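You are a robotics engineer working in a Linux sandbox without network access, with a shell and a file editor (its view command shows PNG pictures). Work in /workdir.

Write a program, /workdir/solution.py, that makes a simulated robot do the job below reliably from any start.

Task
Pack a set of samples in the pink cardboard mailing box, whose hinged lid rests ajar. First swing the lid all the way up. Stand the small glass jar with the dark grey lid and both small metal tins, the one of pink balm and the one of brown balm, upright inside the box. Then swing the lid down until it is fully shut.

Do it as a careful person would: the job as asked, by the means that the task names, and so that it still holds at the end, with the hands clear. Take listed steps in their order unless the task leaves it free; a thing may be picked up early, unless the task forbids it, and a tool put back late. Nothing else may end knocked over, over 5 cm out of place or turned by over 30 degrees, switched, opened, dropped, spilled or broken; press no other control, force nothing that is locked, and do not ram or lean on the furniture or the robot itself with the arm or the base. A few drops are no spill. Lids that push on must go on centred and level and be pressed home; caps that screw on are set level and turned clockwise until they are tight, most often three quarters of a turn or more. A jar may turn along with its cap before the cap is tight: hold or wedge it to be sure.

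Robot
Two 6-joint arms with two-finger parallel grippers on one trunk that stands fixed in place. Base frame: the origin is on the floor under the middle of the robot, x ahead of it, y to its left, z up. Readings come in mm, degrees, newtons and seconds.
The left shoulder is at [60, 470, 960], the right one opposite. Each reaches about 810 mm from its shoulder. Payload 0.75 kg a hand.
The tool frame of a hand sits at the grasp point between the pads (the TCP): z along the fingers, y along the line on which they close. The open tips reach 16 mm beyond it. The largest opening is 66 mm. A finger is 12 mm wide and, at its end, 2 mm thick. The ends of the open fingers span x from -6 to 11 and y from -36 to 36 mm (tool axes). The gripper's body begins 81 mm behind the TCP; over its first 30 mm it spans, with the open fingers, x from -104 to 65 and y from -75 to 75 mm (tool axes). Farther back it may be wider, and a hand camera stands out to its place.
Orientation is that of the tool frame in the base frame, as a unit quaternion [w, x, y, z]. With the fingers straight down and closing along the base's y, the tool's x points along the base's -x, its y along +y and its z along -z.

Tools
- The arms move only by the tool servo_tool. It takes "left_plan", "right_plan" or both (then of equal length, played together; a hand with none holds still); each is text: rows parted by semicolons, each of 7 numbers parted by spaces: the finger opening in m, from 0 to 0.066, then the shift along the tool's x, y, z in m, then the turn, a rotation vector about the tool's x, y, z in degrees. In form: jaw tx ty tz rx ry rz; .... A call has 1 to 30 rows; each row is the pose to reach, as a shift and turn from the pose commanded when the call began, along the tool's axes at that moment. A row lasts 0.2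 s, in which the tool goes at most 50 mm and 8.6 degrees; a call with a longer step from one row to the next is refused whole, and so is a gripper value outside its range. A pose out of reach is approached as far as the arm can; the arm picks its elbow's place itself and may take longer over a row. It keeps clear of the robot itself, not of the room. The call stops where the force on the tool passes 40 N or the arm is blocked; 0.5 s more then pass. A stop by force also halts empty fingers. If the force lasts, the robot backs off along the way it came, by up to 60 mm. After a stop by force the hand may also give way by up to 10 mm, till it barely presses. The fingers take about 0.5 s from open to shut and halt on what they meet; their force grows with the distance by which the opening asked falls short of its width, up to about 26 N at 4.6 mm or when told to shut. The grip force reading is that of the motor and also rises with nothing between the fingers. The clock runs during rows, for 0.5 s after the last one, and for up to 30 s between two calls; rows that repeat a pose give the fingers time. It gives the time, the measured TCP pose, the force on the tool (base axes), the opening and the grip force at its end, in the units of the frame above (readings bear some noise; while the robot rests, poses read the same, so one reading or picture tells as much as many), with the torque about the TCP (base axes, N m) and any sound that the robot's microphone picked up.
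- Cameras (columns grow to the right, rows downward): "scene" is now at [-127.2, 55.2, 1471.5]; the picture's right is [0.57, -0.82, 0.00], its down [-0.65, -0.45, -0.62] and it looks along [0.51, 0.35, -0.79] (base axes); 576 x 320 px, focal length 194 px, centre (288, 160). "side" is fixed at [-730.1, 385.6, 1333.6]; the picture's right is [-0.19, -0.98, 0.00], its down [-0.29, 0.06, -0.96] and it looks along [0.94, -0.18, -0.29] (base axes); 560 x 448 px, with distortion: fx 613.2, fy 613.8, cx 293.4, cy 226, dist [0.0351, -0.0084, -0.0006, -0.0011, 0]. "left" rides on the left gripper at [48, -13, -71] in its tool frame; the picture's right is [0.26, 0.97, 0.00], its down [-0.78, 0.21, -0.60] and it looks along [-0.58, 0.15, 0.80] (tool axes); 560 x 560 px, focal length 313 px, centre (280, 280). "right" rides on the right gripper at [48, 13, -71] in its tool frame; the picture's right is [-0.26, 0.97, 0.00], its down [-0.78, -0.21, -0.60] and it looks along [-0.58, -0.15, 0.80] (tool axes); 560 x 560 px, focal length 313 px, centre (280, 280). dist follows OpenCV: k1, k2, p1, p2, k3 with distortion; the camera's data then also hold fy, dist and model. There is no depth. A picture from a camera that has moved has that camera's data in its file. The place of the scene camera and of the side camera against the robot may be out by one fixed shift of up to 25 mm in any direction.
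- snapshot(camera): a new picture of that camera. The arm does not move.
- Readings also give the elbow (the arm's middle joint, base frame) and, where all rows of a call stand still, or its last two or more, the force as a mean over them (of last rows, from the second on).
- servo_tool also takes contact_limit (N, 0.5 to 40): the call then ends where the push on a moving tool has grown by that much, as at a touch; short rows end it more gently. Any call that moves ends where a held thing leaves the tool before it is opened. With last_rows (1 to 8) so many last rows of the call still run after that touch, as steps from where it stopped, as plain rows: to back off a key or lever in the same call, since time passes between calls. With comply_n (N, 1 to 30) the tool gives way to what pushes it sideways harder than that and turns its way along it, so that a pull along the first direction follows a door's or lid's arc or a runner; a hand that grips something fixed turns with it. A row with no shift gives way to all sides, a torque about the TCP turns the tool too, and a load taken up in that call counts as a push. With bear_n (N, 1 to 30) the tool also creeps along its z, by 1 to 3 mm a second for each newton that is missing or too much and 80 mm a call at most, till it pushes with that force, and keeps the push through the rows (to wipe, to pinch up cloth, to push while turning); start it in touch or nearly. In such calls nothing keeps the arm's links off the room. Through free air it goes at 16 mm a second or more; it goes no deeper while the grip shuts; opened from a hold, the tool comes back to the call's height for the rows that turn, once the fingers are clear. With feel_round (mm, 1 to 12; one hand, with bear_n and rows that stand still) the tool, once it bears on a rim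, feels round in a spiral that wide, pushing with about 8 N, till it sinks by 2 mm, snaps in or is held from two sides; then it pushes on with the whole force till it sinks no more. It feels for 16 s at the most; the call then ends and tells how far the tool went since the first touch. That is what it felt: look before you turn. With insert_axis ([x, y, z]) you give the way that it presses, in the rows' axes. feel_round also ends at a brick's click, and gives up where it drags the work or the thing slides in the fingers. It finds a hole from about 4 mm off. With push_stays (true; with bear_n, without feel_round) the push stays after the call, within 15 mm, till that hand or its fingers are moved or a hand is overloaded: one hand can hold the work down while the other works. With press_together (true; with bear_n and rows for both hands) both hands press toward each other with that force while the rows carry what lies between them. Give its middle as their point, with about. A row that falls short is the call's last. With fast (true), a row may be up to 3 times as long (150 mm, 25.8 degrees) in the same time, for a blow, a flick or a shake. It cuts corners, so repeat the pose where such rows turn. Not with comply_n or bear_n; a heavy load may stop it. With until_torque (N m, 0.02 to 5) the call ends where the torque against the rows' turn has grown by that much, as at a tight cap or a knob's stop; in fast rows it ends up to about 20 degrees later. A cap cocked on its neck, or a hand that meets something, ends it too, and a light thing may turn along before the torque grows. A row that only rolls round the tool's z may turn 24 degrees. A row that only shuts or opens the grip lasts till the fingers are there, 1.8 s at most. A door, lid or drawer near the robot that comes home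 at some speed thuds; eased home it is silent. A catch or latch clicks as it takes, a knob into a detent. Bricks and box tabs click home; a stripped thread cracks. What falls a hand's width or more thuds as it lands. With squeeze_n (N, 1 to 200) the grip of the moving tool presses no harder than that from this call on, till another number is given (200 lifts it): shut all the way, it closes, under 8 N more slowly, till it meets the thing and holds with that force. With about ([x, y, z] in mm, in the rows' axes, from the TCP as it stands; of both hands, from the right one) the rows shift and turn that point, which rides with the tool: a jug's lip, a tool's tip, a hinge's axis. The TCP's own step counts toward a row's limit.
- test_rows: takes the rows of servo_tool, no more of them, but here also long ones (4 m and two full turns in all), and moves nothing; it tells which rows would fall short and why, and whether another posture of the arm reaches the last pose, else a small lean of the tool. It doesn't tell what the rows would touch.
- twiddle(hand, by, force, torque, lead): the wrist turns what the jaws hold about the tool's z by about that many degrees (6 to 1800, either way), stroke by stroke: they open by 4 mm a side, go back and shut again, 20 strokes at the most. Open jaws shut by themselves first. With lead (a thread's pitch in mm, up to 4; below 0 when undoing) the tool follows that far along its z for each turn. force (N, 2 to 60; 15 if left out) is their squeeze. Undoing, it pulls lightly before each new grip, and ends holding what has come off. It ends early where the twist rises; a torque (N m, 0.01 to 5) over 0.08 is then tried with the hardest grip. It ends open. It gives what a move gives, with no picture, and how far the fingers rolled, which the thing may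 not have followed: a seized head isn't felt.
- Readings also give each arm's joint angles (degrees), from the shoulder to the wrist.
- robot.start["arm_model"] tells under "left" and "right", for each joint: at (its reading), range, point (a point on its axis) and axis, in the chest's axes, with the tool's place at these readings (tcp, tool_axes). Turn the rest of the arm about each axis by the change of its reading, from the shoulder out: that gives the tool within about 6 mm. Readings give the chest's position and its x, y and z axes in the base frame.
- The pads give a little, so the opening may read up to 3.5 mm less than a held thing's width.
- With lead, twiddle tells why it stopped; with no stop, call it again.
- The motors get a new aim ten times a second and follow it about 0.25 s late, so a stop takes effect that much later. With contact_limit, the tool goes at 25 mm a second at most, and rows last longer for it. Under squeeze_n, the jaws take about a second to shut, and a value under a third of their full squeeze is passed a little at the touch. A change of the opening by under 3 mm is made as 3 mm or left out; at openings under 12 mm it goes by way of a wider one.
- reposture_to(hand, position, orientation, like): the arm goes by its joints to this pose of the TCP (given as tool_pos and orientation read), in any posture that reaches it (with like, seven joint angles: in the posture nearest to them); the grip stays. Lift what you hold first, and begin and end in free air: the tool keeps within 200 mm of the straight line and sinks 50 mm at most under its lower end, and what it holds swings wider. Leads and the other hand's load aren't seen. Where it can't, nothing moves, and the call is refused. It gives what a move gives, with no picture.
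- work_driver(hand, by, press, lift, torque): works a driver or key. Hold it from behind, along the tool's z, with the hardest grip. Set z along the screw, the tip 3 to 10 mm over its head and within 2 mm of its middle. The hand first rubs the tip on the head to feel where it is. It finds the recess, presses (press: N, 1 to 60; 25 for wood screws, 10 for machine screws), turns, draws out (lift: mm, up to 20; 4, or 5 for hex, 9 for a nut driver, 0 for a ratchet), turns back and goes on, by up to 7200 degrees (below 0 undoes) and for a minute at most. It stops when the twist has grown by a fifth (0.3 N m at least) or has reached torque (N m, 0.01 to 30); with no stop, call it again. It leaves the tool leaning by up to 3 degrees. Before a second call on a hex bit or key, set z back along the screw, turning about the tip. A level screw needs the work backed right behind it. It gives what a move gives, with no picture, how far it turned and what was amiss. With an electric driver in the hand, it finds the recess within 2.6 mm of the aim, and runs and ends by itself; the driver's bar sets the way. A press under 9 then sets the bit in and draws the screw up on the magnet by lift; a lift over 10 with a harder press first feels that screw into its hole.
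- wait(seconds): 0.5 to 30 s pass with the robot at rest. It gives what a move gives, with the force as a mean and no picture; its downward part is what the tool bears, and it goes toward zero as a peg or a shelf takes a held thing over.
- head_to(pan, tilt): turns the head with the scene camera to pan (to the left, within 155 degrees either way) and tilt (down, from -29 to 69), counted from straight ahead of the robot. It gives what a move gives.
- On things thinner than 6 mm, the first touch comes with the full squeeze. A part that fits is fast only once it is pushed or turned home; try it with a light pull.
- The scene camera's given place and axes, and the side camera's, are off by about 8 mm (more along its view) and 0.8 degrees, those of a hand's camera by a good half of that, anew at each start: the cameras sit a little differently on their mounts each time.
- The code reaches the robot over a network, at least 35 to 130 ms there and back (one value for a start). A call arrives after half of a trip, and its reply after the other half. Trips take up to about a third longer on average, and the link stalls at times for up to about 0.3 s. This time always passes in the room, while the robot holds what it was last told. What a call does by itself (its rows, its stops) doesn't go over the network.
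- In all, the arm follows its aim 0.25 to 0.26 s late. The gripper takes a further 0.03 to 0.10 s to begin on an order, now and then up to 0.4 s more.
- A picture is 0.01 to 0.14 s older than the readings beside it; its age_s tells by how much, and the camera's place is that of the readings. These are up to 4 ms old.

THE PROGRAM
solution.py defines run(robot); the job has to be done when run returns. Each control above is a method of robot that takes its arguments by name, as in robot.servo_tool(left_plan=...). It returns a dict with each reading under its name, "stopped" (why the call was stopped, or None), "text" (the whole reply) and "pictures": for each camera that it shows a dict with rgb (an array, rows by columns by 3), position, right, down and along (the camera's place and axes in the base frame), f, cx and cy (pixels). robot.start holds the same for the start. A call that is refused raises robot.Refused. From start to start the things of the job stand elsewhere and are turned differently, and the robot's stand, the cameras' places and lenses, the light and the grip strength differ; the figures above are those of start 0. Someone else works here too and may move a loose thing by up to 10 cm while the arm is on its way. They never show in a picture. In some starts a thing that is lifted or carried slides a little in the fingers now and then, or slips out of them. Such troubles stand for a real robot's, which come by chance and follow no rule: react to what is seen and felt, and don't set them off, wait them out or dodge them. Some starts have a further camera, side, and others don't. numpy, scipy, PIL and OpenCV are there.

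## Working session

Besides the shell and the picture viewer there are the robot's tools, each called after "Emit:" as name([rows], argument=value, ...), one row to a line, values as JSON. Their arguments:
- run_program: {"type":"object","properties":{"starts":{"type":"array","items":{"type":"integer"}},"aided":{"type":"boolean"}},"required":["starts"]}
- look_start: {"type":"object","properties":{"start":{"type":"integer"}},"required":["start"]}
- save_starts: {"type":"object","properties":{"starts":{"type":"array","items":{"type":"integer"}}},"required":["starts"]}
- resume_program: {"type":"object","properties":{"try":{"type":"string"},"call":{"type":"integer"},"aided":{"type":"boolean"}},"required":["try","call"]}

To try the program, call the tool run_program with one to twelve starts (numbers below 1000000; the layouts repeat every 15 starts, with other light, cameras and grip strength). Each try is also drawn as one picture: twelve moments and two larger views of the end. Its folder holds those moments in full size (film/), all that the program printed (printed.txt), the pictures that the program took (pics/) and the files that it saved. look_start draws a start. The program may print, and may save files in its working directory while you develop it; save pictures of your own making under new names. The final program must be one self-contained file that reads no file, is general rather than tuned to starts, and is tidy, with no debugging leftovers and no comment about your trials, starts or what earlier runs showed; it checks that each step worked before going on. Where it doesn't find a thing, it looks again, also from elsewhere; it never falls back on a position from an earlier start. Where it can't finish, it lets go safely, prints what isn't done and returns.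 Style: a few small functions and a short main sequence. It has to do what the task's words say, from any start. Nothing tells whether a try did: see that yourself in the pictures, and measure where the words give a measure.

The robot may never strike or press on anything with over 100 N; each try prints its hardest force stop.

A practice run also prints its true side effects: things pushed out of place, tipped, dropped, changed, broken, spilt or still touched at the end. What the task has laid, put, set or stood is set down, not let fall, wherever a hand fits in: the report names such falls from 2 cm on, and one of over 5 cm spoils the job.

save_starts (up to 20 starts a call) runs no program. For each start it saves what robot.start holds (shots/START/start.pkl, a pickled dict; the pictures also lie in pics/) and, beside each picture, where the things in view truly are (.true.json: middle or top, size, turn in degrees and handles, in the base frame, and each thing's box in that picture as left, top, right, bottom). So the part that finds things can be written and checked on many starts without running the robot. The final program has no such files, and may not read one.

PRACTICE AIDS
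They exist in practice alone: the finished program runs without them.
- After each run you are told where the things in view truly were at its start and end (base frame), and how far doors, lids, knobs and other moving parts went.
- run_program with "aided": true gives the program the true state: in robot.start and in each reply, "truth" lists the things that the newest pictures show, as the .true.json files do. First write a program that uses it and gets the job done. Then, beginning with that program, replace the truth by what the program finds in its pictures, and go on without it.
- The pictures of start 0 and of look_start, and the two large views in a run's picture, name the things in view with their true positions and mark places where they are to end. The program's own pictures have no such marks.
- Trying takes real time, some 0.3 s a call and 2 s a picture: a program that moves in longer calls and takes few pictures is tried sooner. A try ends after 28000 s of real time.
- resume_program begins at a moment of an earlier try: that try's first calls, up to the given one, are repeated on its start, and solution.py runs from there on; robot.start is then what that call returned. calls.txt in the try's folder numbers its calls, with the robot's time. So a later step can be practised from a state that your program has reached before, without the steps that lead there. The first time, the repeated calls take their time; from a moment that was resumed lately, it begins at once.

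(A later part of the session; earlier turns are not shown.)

```bash
cd /workdir && ls && ls dev src && wc -l src/*
```

```text
__pycache__
build.sh
dev
pics
runs
shots
solution.py
src
start0
dev:
clutter12.pkl
d.sh
data.py
ed.py
fing.py
fing2.py
fits.pkl
force_right.py
kin.py
lib0.py
m1.png
m2.png
m3.png
mont.py
mounts.pkl
ov.py
show.py
sol_008.py
sol_014.py
sol_016.py
sol_017.py
src_014
src_017
sum.sh
summ.py
t_box.py
t_box2.py
t_box3.py
t_close.py
t_crop.py
t_det.py
t_fake.py
t_far.py
t_feel.py
t_find.py
t_held.py
t_held2.py
t_item.py
t_jar.py
t_lim.py
t_plan.py
t_pre.py
t_pre2.py
t_pre3.py
t_reach.py
t_room.py
t_smoke.py
t_st.py
t_st2.py
t_st3.py
t_str.py
tail.py

src:
a_vision.py
b_items.py
d_arm.py
e_job.py
  297 src/a_vision.py
  107 src/b_items.py
  165 src/d_arm.py
  441 src/e_job.py
 1010 total
```

```bash
cd /workdir && cat src/d_arm.py src/e_job.py
```

```text
# ---------------------------------------------------------------- an arm

class Trouble(Exception):
    """A step did not go as planned."""


def tool(heading=0.0, lean=0.0):
    """Tool axes with the fingers down, then leaning forward; the camera looks along heading."""
    return turn(0, 0, heading) @ turn(0, -lean, 0) @ np.diag([-1.0, 1.0, -1.0])


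def angle_between(a, b):
    return np.degrees(Rotation.from_matrix(a.T @ b).magnitude())


def heading_of(vector):
    return math.degrees(math.atan2(vector[1], vector[0]))


def spread_poses(poses, speed):
    """One pose for each 0.2 s along the path, with a gentle start and end."""
    points, axes = np.array([p for p, _ in poses]), [a for _, a in poses]
    lengths = [max(np.linalg.norm(points[i + 1] - points[i]), 5 * angle_between(*axes[i:i + 2]), 0.01)
               for i in range(len(poses) - 1)]
    marks = np.r_[0, np.cumsum(lengths)]
    share = np.linspace(0, 1, math.ceil(marks[-1] / (0.2 * speed)) + 2)[1:]
    at = np.minimum(marks[-1] * share ** 2 * (3 - 2 * share), marks[-1])
    return list(zip(np.stack([np.interp(at, marks, c) for c in points.T], 1),
                    Slerp(marks, Rotation.from_matrix(axes))(at).as_matrix()))


class Arm:
    JOINTS = [0, 1, 3, 4, 5, 6]
    # How far friction leaves each joint from its command, after it has moved up and down.
    LAG = np.array([[-0.2, -0.1, -0.1, -0.15, -0.2, -0.25], [0.2, 1.6, 1.0, 0.15, 0.25, 0.2]])

    def __init__(self, robot, hand):
        self.robot, self.hand, self.side = robot, hand, 1 if hand == "left" else -1
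        model, chest = robot.start["arm_model"][hand], np.array(robot.start["chest position"])
        self.zero, self.limits, self.pivots, self.hinges = (
            np.array(model[key])[self.JOINTS] for key in ("at", "range", "point", "axis"))
        self.pivots, self.hinges = self.pivots + chest, unit(self.hinges)
        self.zero_pose = model["tcp"] + chest, np.transpose(model["tool_axes"])
        self.shoulder, self.lag, self.jaw = self.pivots[1], self.LAG.copy(), OPEN
        self.read(robot.start)
        self.command = self.tcp, self.axes
        picture = robot.start["pictures"][hand]
        camera = np.stack([picture[key] for key in ("right", "down", "along")], 1)
        self.given_mount = self.axes.T @ (picture["position"] - self.tcp), self.axes.T @ camera
        self.mount, self.backdrops, self.tilt = self.given_mount, [], np.eye(3)

    def read(self, reply):
        self.tcp = np.array(reply[self.hand + "_tool_pos"], float)
        self.axes = Rotation.from_quat(np.roll(reply[self.hand + "_orientation"], -1)).as_matrix()
        self.joints = np.array(reply[self.hand + "_joint angles"])[self.JOINTS]
        self.opening = reply[self.hand + "_grip_width"]

    def forward(self, joints):
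        """The tool's place and axes at these joint angles, and the arm's Jacobian."""
        turns = Rotation.from_rotvec(self.hinges * (joints - self.zero)[:, None], degrees=True).as_matrix()
        axes, shift, hinges, pivots = np.eye(3), np.zeros(3), [], []
        for hinge, pivot, step in zip(self.hinges, self.pivots, turns):
            hinges.append(axes @ hinge)
            pivots.append(axes @ pivot + shift)
            axes, shift = axes @ step, axes @ (pivot - step @ pivot) + shift
        tcp = axes @ self.zero_pose[0] + shift
        return tcp, axes @ self.zero_pose[1], np.hstack([np.cross(hinges, tcp - pivots), hinges]).T

    def inverse(self, tcp, axes, joints):
        """Joint angles for a pose, found from the given ones on; None if it is out of reach."""
        for _ in range(40):
            place, turned, jacobian = self.forward(joints)
            error = np.r_[tcp - place, Rotation.from_matrix(axes @ turned.T).as_rotvec()]
            if np.abs(error[:3]).max() < 0.02 and np.abs(error[3:]).max() < 2e-4:
                return joints
            step = np.degrees(np.linalg.lstsq(jacobian, error, rcond=None)[0])
            joints = np.clip(joints + step * min(1, 20 / np.abs(step).max()), *self.limits.T)
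        return None

    def posture(self):
        """The joint angles that give the present pose in the model."""
        joints = self.inverse(self.tcp, self.axes, self.joints)
        return self.joints if joints is None else joints

    def reaches(self, tcp, axes):
        """Whether the arm gets to this pose neither fully stretched nor folded onto its shoulder."""
        upper, fore = np.linalg.norm(self.pivots[[2, 4]] - self.pivots[[1, 2]], axis=1)
        wrist = tcp - axes[:, 2] * np.linalg.norm(self.zero_pose[0] - self.pivots[4])
        way = wrist - self.shoulder
        return np.linalg.norm(way) < upper + fore - 40 and np.linalg.norm(way[:2]) > 150

    def within_reach(self, tcp, axes):
        """The place itself, or the nearest one at its height toward the shoulder that the arm reaches."""
        inward = unit((self.shoulder - tcp) * [1, 1, 0])
        return next((tcp + d * inward for d in range(0, 500, 5) if self.reaches(tcp + d * inward, axes)), tcp)

    def settle(self):
        """Commands the arm to where it is, so that later rows start from a known pose."""
        self.command = self.tcp, self.axes
        quaternion = np.roll(Rotation.from_matrix(self.axes).as_quat(), 1)
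        with suppress(self.robot.Refused):
            self.read(self.robot.reposture_to(hand=self.hand, position=self.tcp.tolist(),
                                              orientation=quaternion.tolist()))

    def play(self, commands):
        for first in range(0, len(commands), 30):
            (tcp, axes), part = self.command, commands[first:first + 30]
            rows = [np.r_[self.jaw / 1000, axes.T @ (p - tcp) / 1000,
                          Rotation.from_matrix(axes.T @ a).as_rotvec(degrees=True)] for p, a in part]
            plan = ";".join(" ".join(f"{value:.5f}" for value in row) for row in rows)
            reply = self.robot.servo_tool(**{self.hand + "_plan": plan})
            self.read(reply)
            self.command = part[-1]
            if reply["stopped"] or "out of reach" in reply["text"]:
                self.settle()
            if reply["stopped"]:
                raise Trouble(f"the {self.hand} arm was stopped: {reply['stopped']}")

    def move(self, *poses, speed=110.0, pressing=False):
        """Moves through (place, axes) poses, leading each joint by what friction holds back."""
        begin = joints = self.posture()
        commanded = self.inverse(*self.command, joints)
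        lag, commands = 0 * joints if commanded is None else joints - commanded, [self.command]
        for pose in spread_poses([(self.tcp, self.axes), *poses], speed):
            before, joints = joints, self.inverse(*pose, joints)
            if joints is None:
                raise Trouble(f"the {self.hand} arm cannot reach {np.round(pose[0])}")
            lag = np.clip(lag - 10 * (joints - before), *self.lag)
            command = self.forward(joints - lag)[:2]
            if (np.linalg.norm(command[0] - commands[-1][0]) > 48
                    or angle_between(command[1], commands[-1][1]) > 8.3):
                commands += spread_poses([commands[-1], command], 120)[:-1]
            commands.append(command)
        self.play(commands[1:] + commands[-1:])
        if not pressing:
            if np.linalg.norm(self.tcp - poses[-1][0]) > 35:
                raise Trouble(f"the {self.hand} arm fell short of {np.round(poses[-1][0])}")
            ended = self.posture()
            for edge, way in enumerate((1, -1)):
                moved = (way * (ended - begin) > 0.2) & (lag == self.lag[edge])
                seen = np.clip(ended - joints + lag, self.LAG[edge] - 0.8, self.LAG[edge] + 0.8)
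                self.lag[edge, moved] = seen[moved]
            self.lag.sort(axis=0)
            sag = poses[-1][0][2] - self.tcp[2]
            if sag > 4:
                self.play([(self.command[0] + min(sag, 25) * UP, self.command[1])] * 2)

    def grip(self, opening):
        self.jaw = opening
        self.play([self.command] * 2)

    def look(self):
        """A picture from the hand, with the fingers left out; the first few also place the camera."""
        picture = self.robot.snapshot(camera=self.hand)["pictures"][self.hand]
        view = View(picture, self.tcp, self.tilt @ self.axes, self.given_mount, self.opening)
        if self.opening > OPEN - 1 and len(self.backdrops) < 6:
            self.backdrops.append(view.light)
            mount, quality = fit_mount(view.changed(light=np.mean(self.backdrops, 0)))
            if quality > 0.6:
                self.mount = mount
        view.mount = self.mount
        hide_fingers(view)
        return view


# ---------------------------------------------------------------- room for the hand

GRIP_HEIGHT = 26.0                          # where the pads hold a sample, above its foot
PAD_MIDDLE = np.array([2.0, 0.0, 0.0])      # in the tool frame
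SLIDE = 30.0                                # how far a sample may slide down and still be held
LOOK_Z = TABLE_Z + 255


@dataclass
class Scene:
    box: Box
    tops: dict              # the middle of the top of each sample that was seen standing
    clutter: np.ndarray

    def obstacles(self, but):
        """Points that fill the space under all that stands about, save one sample."""
        points = np.vstack([self.clutter, self.box.surface(),
                            *(thing.rim(top) for thing, top in self.tops.items() if thing != but)])
        points = (points[:, None] - np.arange(0, 300, 10)[:, None] * UP).reshape(-1, 3)
        return points[points[:, 2] > TABLE_Z + 15]


def hand_gap(points, pose, jaw):
    """About how far the hand, and the space behind it, stays from the points."""
    x, y, z = ((points - pose[0]) @ pose[1]).T
    y, back = np.abs(y), 14.4 - z
    finger = [-back, jaw / 2 - y, 0.92 * (y - jaw / 2 - 2.2 - 0.43 * back), y - 75,
              x - 10 - 0.2 * back, 0.94 * (0.5 - 0.37 * back - x)]
    rail = [z + 81, y - 75, np.abs(x) - 35]
    camera = [z + 62, y - 28, x - 65, 32 - x]
    bracket = [z + 75 - 0.25 * x, y - 30, -104 - x, x]
    return min(np.max(part, 0).min(initial=99) for part in (finger, rail, camera, bracket))


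def sample_gap(points, thing, foot):
    """How far a sample standing on foot, and the space above it, stays from the points."""
    return np.maximum(np.linalg.norm((points - foot)[:, :2], axis=1) - thing.radius, foot[2] - points[:, 2]).min()


def grip_pose(foot, axes, back=0.0):
    """The pose that holds a sample standing on foot, or that pose drawn back along the fingers."""
    return foot + GRIP_HEIGHT * UP - axes @ (PAD_MIDDLE + [0, 0, back]), axes


def choose_pose(arm, foot, leans, yaw, jaw, obstacles):
    """The axes with most room for the hand at a sample's place, with their lean and that room."""
    near = obstacles[np.linalg.norm((obstacles - foot)[:, :2], axis=1) < 260]
    outward, options = heading_of(foot - arm.shoulder), []
    for heading in yaw + np.arange(-180, 180, 15):
        for lean in leans:
            tcp, axes = grip_pose(foot, tool(heading, lean))
            passed = tcp, tcp + 110 * UP, tcp - 110 * axes[:, 2]
            if abs(heading - outward) < 155 and all(arm.reaches(place, axes) for place in passed):
                room = hand_gap(near, (tcp, axes), jaw)
                cost = 0.2 * lean + 4 * (lean > 15) + 12 * (room < 3) + 0.02 * abs(heading - yaw + 90 * arm.side)
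                options.append((min(room, 22) - cost, axes, lean, room))
    return max(options, key=lambda option: option[0], default=(0, None, 0, -99))[1:]


def choose_place(arm, thing, feet, margins, lean, yaw, obstacles):
    """The first of the feet with room to set the sample down, and the hand's axes; None if all are tight."""
    for margin in margins:
        for foot in feet:
            if sample_gap(obstacles, thing, foot) > margin:
                axes, _, room = choose_pose(arm, foot, [lean], yaw, release_opening(thing), obstacles)
                if room > margin / 2:
                    return foot, axes
    return None


def slots(box, thing):
    """Places along the middle of the box's floor, first those that leave room for the other samples."""
    best = (56,) if thing == JAR else (-4, -61)
    row = sorted(range(66, -67, -1), key=lambda y: min(abs(y - b) for b in best))
    return [box.point([x, y, WALL]) for x in (0, -12, 12) for y in row[:9] + row[9::3]]


def release_opening(thing):
    return min(2 * thing.radius + 12, OPEN)


def route(arm, tcp, axes):
    """The poses on the way to a goal; in a long turn the wrist rolls through the middle of its range."""
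    if angle_between(arm.axes, axes) < 120:
        return [(tcp, axes)]
    middle = (arm.tcp + tcp) / 2
    swing = heading_of(middle - arm.shoulder) - heading_of(np.cross(arm.axes[:, 1], UP))
    return [(middle, turn(0, 0, swing) @ arm.axes), (tcp, axes)]


def travel(arm, goal, obstacles, held=None):
    """Goes up, then across to above goal, as low as is clear for the hand and what it holds."""
    def at(height, poses):
        return [(np.r_[tcp[:2], height], axes) for tcp, axes in poses]

    def clear(pose):
        hanging = pose[0] - (GRIP_HEIGHT + SLIDE) * UP
        return hand_gap(obstacles, pose, OPEN) > 15 and (not held or sample_gap(obstacles, held, hanging) > 15)

    way = route(arm, *goal)
    path = spread_poses([(arm.tcp, arm.axes), *way], 100)
    heights = np.arange(max(goal[0][2], TABLE_Z + GRIP_HEIGHT + SLIDE + 15), LOOK_Z, 8)
    height = next((z for z in heights if all(map(clear, at(z, path)))), LOOK_Z)
    if arm.tcp[2] < height:
        arm.move((np.r_[arm.tcp[:2], height], arm.axes), speed=70)
    if held:
        check_grip(arm, held)
    arm.move(*at(height, way))


def go_high(arm, tcp, axes):
    """Rises clear of everything, nearer to the shoulder where the reach asks for it, and goes to a high pose."""
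    if arm.tcp[2] < TABLE_Z + 170:
        arm.move((np.r_[arm.tcp[:2], TABLE_Z + 130], arm.axes),
                 (arm.within_reach(np.r_[arm.tcp[:2], TABLE_Z + 210], arm.axes), arm.axes))
    arm.move(*route(arm, arm.within_reach(tcp, axes), axes), speed=150)


def park(arm):
    """Takes an arm that isn't needed to a high place ahead of its shoulder."""
    rest = arm.shoulder + [220, 0, 130]
    go_high(arm, np.r_[rest[0], arm.tcp[1] + np.clip(rest[1] - arm.tcp[1], -60, 60), rest[2] - 10], arm.axes)
    go_high(arm, rest, tool())


def feel_down(arm, tcp, axes, depth, speed):
    """Lowers the hand from tcp in short steps until something bears it, and eases off."""
    height = tcp[2]
    for step in range(math.ceil(depth / 5)):
        before, height = arm.tcp[2], min(height, arm.tcp[2]) - 5
        with suppress(Trouble):
            arm.move((np.r_[tcp[:2], height], axes), speed=speed, pressing=True)
        if step and arm.tcp[2] > before - 1.5:
            break
    arm.move((arm.tcp, arm.axes), pressing=True)


# ---------------------------------------------------------------- looking

def look_from(arm, place, axes):
    """A picture from high above the place, or from as near to there as the arm gets."""
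    with suppress(Trouble):
        go_high(arm, np.r_[place[:2], LOOK_Z], axes)
    return arm.look()


def find_box(arm, guess):
    """Measures the box from its left side, looking from elsewhere until it shows."""
    detours = [(-45, -20), (40, -35), (0, -170), (0, 170), (120, 0), (0, -330), (120, 200), (120, -200)]
    detour = (0, 0)
    for _ in range(12):
        view = look_from(arm, guess.point([detour[0] - 10, detour[1] + 135, 0]), tool(guess.yaw - 80, 20))
        found = locate_box(view, guess)
        if found and np.linalg.norm(found[0].foot - guess.foot) < 35 and np.linalg.norm(detour) < 80:
            arm.tilt = found[1] @ arm.tilt
            return found[0], view.changed(axes=found[1] @ view.axes)
        if not (found or detours):
            break
        guess, detour = (found[0], (0, 0)) if found else (guess, detours.pop(0))
    raise Trouble("the box is not to be seen")


def recheck_box(view, box, span, tilt_spread):
    """The box as a close view shows it, which has to be within about span of where it was measured."""
    yaws = box.yaw + np.array([-3, 0, 3])
    guesses = [search_box(view, replace(box, foot=box.foot + rise * UP), span, yaws, [box.lid])
               for rise in (-14, -7, 0, 7, 14)]
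    seen, _, quality, count = max((fit_box(view, guess, 2, tilt_spread) for guess in guesses),
                                  key=lambda fit: fit[2] * min(fit[3], 50))
    dbg('recheck', box.local(seen.foot), '%.1f q%.2f n%d' % (seen.yaw - box.yaw, quality, count))  # DEV
    if quality < 0.64 or count < 25:
        raise Trouble("the box is not where it was")
    return seen


def sweep(arm, start):
    """Views of the table from start on to the right, as far as the arm reaches."""
    places, axes = [np.r_[start[0], start[1] - way, LOOK_Z] for way in range(0, 900, 40)], tool(-80, 20)
    return [look_from(arm, place, axes) for place in places if arm.reaches(place, axes)]


def spot_samples(views, floor):
    """The top of each sample that the views show standing: of its sightings, the most central one."""
    tops = {}
    for thing in SAMPLES:
        seen = []
        for view in views:
            top = find_sample(view, thing, view.on_plane(np.array([280.0, 130.0]), floor + thing.height), 200)
            if top is not None:
                seen.append(view.on_plane(view.project(top), floor + thing.height))
        if seen:
            tops[thing] = min(seen, key=lambda top: np.linalg.norm(seen - top, axis=1).sum())
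    return tops


def survey(arm, box):
    """Finds the box, the samples and what stands about them, along further lanes while one is missing."""
    box, overview = find_box(arm, box)
    tops = {thing: top for thing, top in spot_samples([overview], box.foot[2] + WALL).items() if box.holds(top)}
    dbg('packed', {t.name[-10:]: box.local(p).round() for t, p in tops.items()})  # DEV
    points = np.empty((0, 3))
    for lane in ((-15, 20), (-50, 330), (110, 330)):
        views = sweep(arm, box.foot + [*lane, 0]) if len(tops) < len(SAMPLES) else []
        if len(views) > 2:
            found, tilt = find_clutter(views)
            tops = spot_samples([view.changed(axes=tilt @ view.axes) for view in views], box.foot[2]) | tops
            if not len(points):
                # The first sweep also tells how the hand was truly headed when it measured the box.
                yaw = heading_of(tilt[:, 0])
                arm.tilt = turn(0, 0, yaw) @ arm.tilt
                box = Box(overview.tcp + turn(0, 0, yaw) @ (box.foot - overview.tcp), box.yaw + yaw, box.lid)
            points = np.vstack([points, found])
            dbg('survey', {t.name[-10:]: p.round() for t, p in tops.items()}, len(points), Rotation.from_matrix(tilt).as_rotvec(degrees=True), box.foot)  # DEV
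    own = (np.abs(box.local(points)[:, :2]) < BOX_SIZE[:2] / 2 + 20).all(1)
    for thing, top in tops.items():
        own |= (np.linalg.norm((points - top)[:, :2], axis=1) < thing.radius + 16) & (points[:, 2] < top[2] + 25)
    return Scene(box, tops, points[~own])


# ---------------------------------------------------------------- the samples' way into the box

def holds(arm, thing):
    return arm.jaw == 0 and 30 < arm.opening < 2 * thing.radius + 4


def check_grip(arm, thing):
    if not holds(arm, thing):
        raise Trouble(f"the {thing.name} is not in the fingers")


def pick(arm, thing, top, axes, obstacles):
    """Closes in on the sample, looking again at each step, and grips it. Returns where it stood."""
    top = np.r_[top[:2], TABLE_Z + thing.height]
    travel(arm, grip_pose(top - thing.height * UP, axes, 140), obstacles)
    for back, span in ((140, 28), (68, 16), (24, 10)):
        arm.move(grip_pose(top - thing.height * UP, axes, back), speed=70)
        view = arm.look()
        seen = find_sample(view, thing, top, span, least=0.65)
        dbg('pick', back, None if seen is None else seen - top)  # DEV
        if seen is not None and np.linalg.norm((seen - top)[:2]) < 1.5 * span:
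            top = seen
        elif back > 30 or not thing.has_colour(view, top):
            raise Trouble(f"the {thing.name} is not where it was")
    arm.move(grip_pose(top - thing.height * UP, axes), speed=40)
    arm.grip(0)
    check_grip(arm, thing)
    return np.r_[top[:2], arm.tcp[2] - GRIP_HEIGHT]


def set_down(arm, thing, foot, axes):
    """Lowers the held sample step by step until it is borne, lets go and lifts the hand off it."""
    tcp = grip_pose(foot, axes)[0]
    arm.move((tcp + SLIDE * UP, axes), speed=45, pressing=True)
    if arm.tcp[2] > tcp[2] + SLIDE + 12:
        raise Trouble(f"the {thing.name} met something on its way down")
    feel_down(arm, tcp + SLIDE * UP, axes, SLIDE + 20, 30)
    arm.grip(release_opening(thing))
    arm.move((arm.tcp + 70 * UP, axes), speed=50)
    arm.jaw = OPEN


def aim_into_box(arm, thing, box, slot, axes, obstacles):
    """Carries the sample to where the camera has the whole box ahead, and measures the slot from there."""
    lean = math.degrees(math.acos(min(-axes[2, 2], 1)))
    end = np.sign(box.local(box.foot + axes[:, 0])[1])
    travel(arm, grip_pose(box.point([0, end * (56 + 1.5 * lean), WALL]), axes), obstacles, thing)
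    view = arm.look()
    held = arm.tcp + axes @ PAD_MIDDLE + RING * (thing.radius + 2) - GRIP_HEIGHT * UP
    view.hide(np.vstack([held - SLIDE * UP, held + thing.height * UP]))
    return recheck_box(view, box, 24, 1).point(box.local(slot))


def plan_move(arm, scene, thing, vacated, least_room):
    """The axes to grip the sample with, and the foot and axes to set it down with; None if there is no room.

    What can only be gripped aslant or by the right arm goes toward a place that another sample has left."""
    box, obstacles, foot = scene.box, scene.obstacles(but=thing), np.r_[scene.tops[thing][:2], TABLE_Z]
    axes, lean, room = choose_pose(arm, foot, (0, 8, 15, 25, 35, 45), box.yaw, OPEN, obstacles)
    inside = slots(box, thing) if arm.hand == "left" and lean <= 15 else []
    nearer = [place + share * (foot - place) for share in (0, 0.2, 0.4, 0.6) for place in vacated]
    for feet, margins in ((inside, (7, 2)), (nearer, (28, 16, 7))) if room > least_room else ():
        place = choose_place(arm, thing, feet, margins, lean, box.yaw, obstacles)
        if place:
            dbg('plan', arm.hand, thing.name, 'lean', lean, 'room %.0f' % room, box.local(place[0]))  # DEV
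            return axes, *place
    dbg('plan', arm.hand, thing.name, 'none; room %.0f' % room)  # DEV
    return None


def move_sample(arm, scene, thing, grip_axes, foot, axes):
    """Takes the sample to foot, or back to its place if the way fails. Returns where it stood."""
    obstacles = scene.obstacles(but=thing)
    stood = pick(arm, thing, scene.tops[thing], grip_axes, obstacles)
    try:
        if scene.box.holds(foot):
            foot = aim_into_box(arm, thing, scene.box, foot, axes, obstacles)
            arm.move((np.r_[grip_pose(foot, axes)[0][:2], arm.tcp[2]], axes), speed=80)
        else:
            foot = np.r_[foot[:2], stood[2]]
            travel(arm, grip_pose(foot, axes), obstacles, thing)
        check_grip(arm, thing)
        set_down(arm, thing, foot, axes)
    except Trouble:
        if holds(arm, thing):
            travel(arm, grip_pose(stood, grip_axes), obstacles, thing)
            set_down(arm, thing, stood, grip_axes)
        raise
    return stood


def fetch(arms, scene, thing, vacated, least_room):
    """Moves the sample with the first arm that has room for it, and tells whether that worked."""
    for arm in arms:
        plan = plan_move(arm, scene, thing, vacated, least_room)
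        if plan:
            break
    else:
        return False
    try:
        if arm is not arms[0]:
            park(arms[0])
            go_high(arm, np.r_[scene.tops[thing][:2] - [60, 0], LOOK_Z + 60], tool())
        stood = move_sample(arm, scene, thing, *plan)
        if scene.box.holds(plan[1]):
            vacated.append(stood)
        return True
    except Trouble as trouble:
        print("Trying again:", trouble)
        let_go(arm)
        return False
    finally:
        if arm is not arms[0]:
            park(arm)


def let_go(arm):
    """Lowers what the hand still holds until it is borne, opens the fingers and draws them back."""
    with suppress(Trouble):
        if arm.jaw == 0 and arm.opening > 25:
            feel_down(arm, arm.tcp, arm.axes, arm.tcp[2] - TABLE_Z - GRIP_HEIGHT + 5, 30)
    with suppress(Trouble):
        if arm.opening > 25:
            arm.grip(OPEN)
        arm.move((arm.within_reach(arm.tcp + 50 * unit(UP - arm.axes[:, 2]), arm.axes), arm.axes), pressing=True)
        arm.grip(OPEN)


def pack(arms, box):
    """Brings in one sample after the other until all are seen standing in the box."""
    vacated, failures = [], dict.fromkeys(SAMPLES, 0)
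    for _ in range(14):
        scene = survey(arms[0], box)
        box = scene.box
        missing = [thing for thing in SAMPLES if thing not in scene.tops or not box.holds(scene.tops[thing])]
        if not missing:
            return box
        standing = [thing for thing in missing if thing in scene.tops and failures[thing] < 6]
        if not standing:
            break
        thing = min(standing, key=lambda t: failures[t] // 2)
        if not fetch(arms, scene, thing, vacated, -2 * max(failures[thing] - 1, 0)):
            failures[thing] += 1
    raise Trouble("not standing in the box: " + ", ".join(thing.name for thing in missing))


# ---------------------------------------------------------------- the lid

def open_lid(arm, box):
    """Slips the shut fingertips under the lid and pushes it along its arc to the stop."""
    def fingertips(angle, radius):
        return box.on_arc(angle, radius) - 16 * axes[:, 2], axes

    below = max(box.lid - 20, 9)
    for aside in (0, 15, -15, 30, -30, 45, -45):
        axes = tool(box.yaw, 45) @ turn(aside, 0, 0)
        if arm.reaches(*fingertips(below + 12, 195)):
            break
    arm.move(fingertips(max(below, 40), 230), fingertips(below + 12, 195))
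    box = recheck_box(arm.look().changed(axes=arm.axes), box, 48, 3)
    arm.jaw = 0
    arm.move(fingertips(below, 170), fingertips(below, 124), speed=50)
    arm.move(*(fingertips(a, 122) for a in np.linspace(below, LID_OPEN + 3, 24)), speed=70, pressing=True)
    arm.move(fingertips(110, 120), fingertips(90, 190))
    arm.grip(OPEN)


def shut_lid(arm, box):
    """Straddles the lid's edge, pulls the lid over with the far finger and presses it down."""
    axes = tool(box.yaw - 90)
    while not arm.reaches(box.point(HINGE + [80, 0, 160]), axes) and axes[2, 2] < -0.95:
        axes = turn(*box.point([0, -4, 0]) - box.foot) @ axes
    finger = axes @ [0, OPEN / 2, 16]

    def far_finger(angle):
        tip = box.on_arc(angle, LID_SIZE[0]) - 24 * UP if angle > 90 else box.on_arc(angle, 118)
        return tip - finger, axes

    first = min(box.lid, LID_OPEN) + 14 * (box.lid < 100)
    above = far_finger(first)[0] + box.point([24, 0, 0]) - box.foot
    arm.move((np.r_[above[:2], box.foot[2] + 235], axes))
    arm.move((above, axes), speed=70)
    arm.move(*(far_finger(a) for a in np.linspace(first, 9, 24)), speed=70, pressing=True)
    feel_down(arm, *far_finger(9), 40, 6)
    arm.move((arm.tcp + 60 * UP, axes), speed=60)


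def swing_lid(arm, box, swing, goal, tolerance):
    """Swings the lid until it is seen at the goal angle."""
    for attempt in range(5):
        try:
            swing(arm, box)
        except Trouble as trouble:
            print("Trying again:", trouble)
            let_go(arm)
        box, _ = find_box(arm, replace(box, lid=goal))
        if abs(box.lid - goal) < tolerance + 0.5 * attempt:
            return box
    raise Trouble(f"the lid stands at {box.lid:.0f} degrees")


def run(robot):
    left, right = Arm(robot, "left"), Arm(robot, "right")
    to_do = ["open the lid", "pack the samples", "shut the lid"]
    try:
        right.settle()
        park(right)
        left.settle()
        box, _ = find_box(left, rough_box(left.look(), Box(np.r_[left.tcp[:2], TABLE_Z], 0.0, 0.0)))
        box = swing_lid(left, box, open_lid, LID_OPEN, 4)
        to_do.pop(0)
        box = pack((left, right), box)
        to_do.pop(0)
        swing_lid(left, box, shut_lid, 0.0, 1.5)
        print("Done: the samples stand in the box and its lid is shut.")
    except (Trouble, robot.Refused) as trouble:
        print(f"Not done: {', '.join(to_do)} ({trouble}).")
        with suppress(Trouble, robot.Refused):
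            let_go(left)
            park(left)
```

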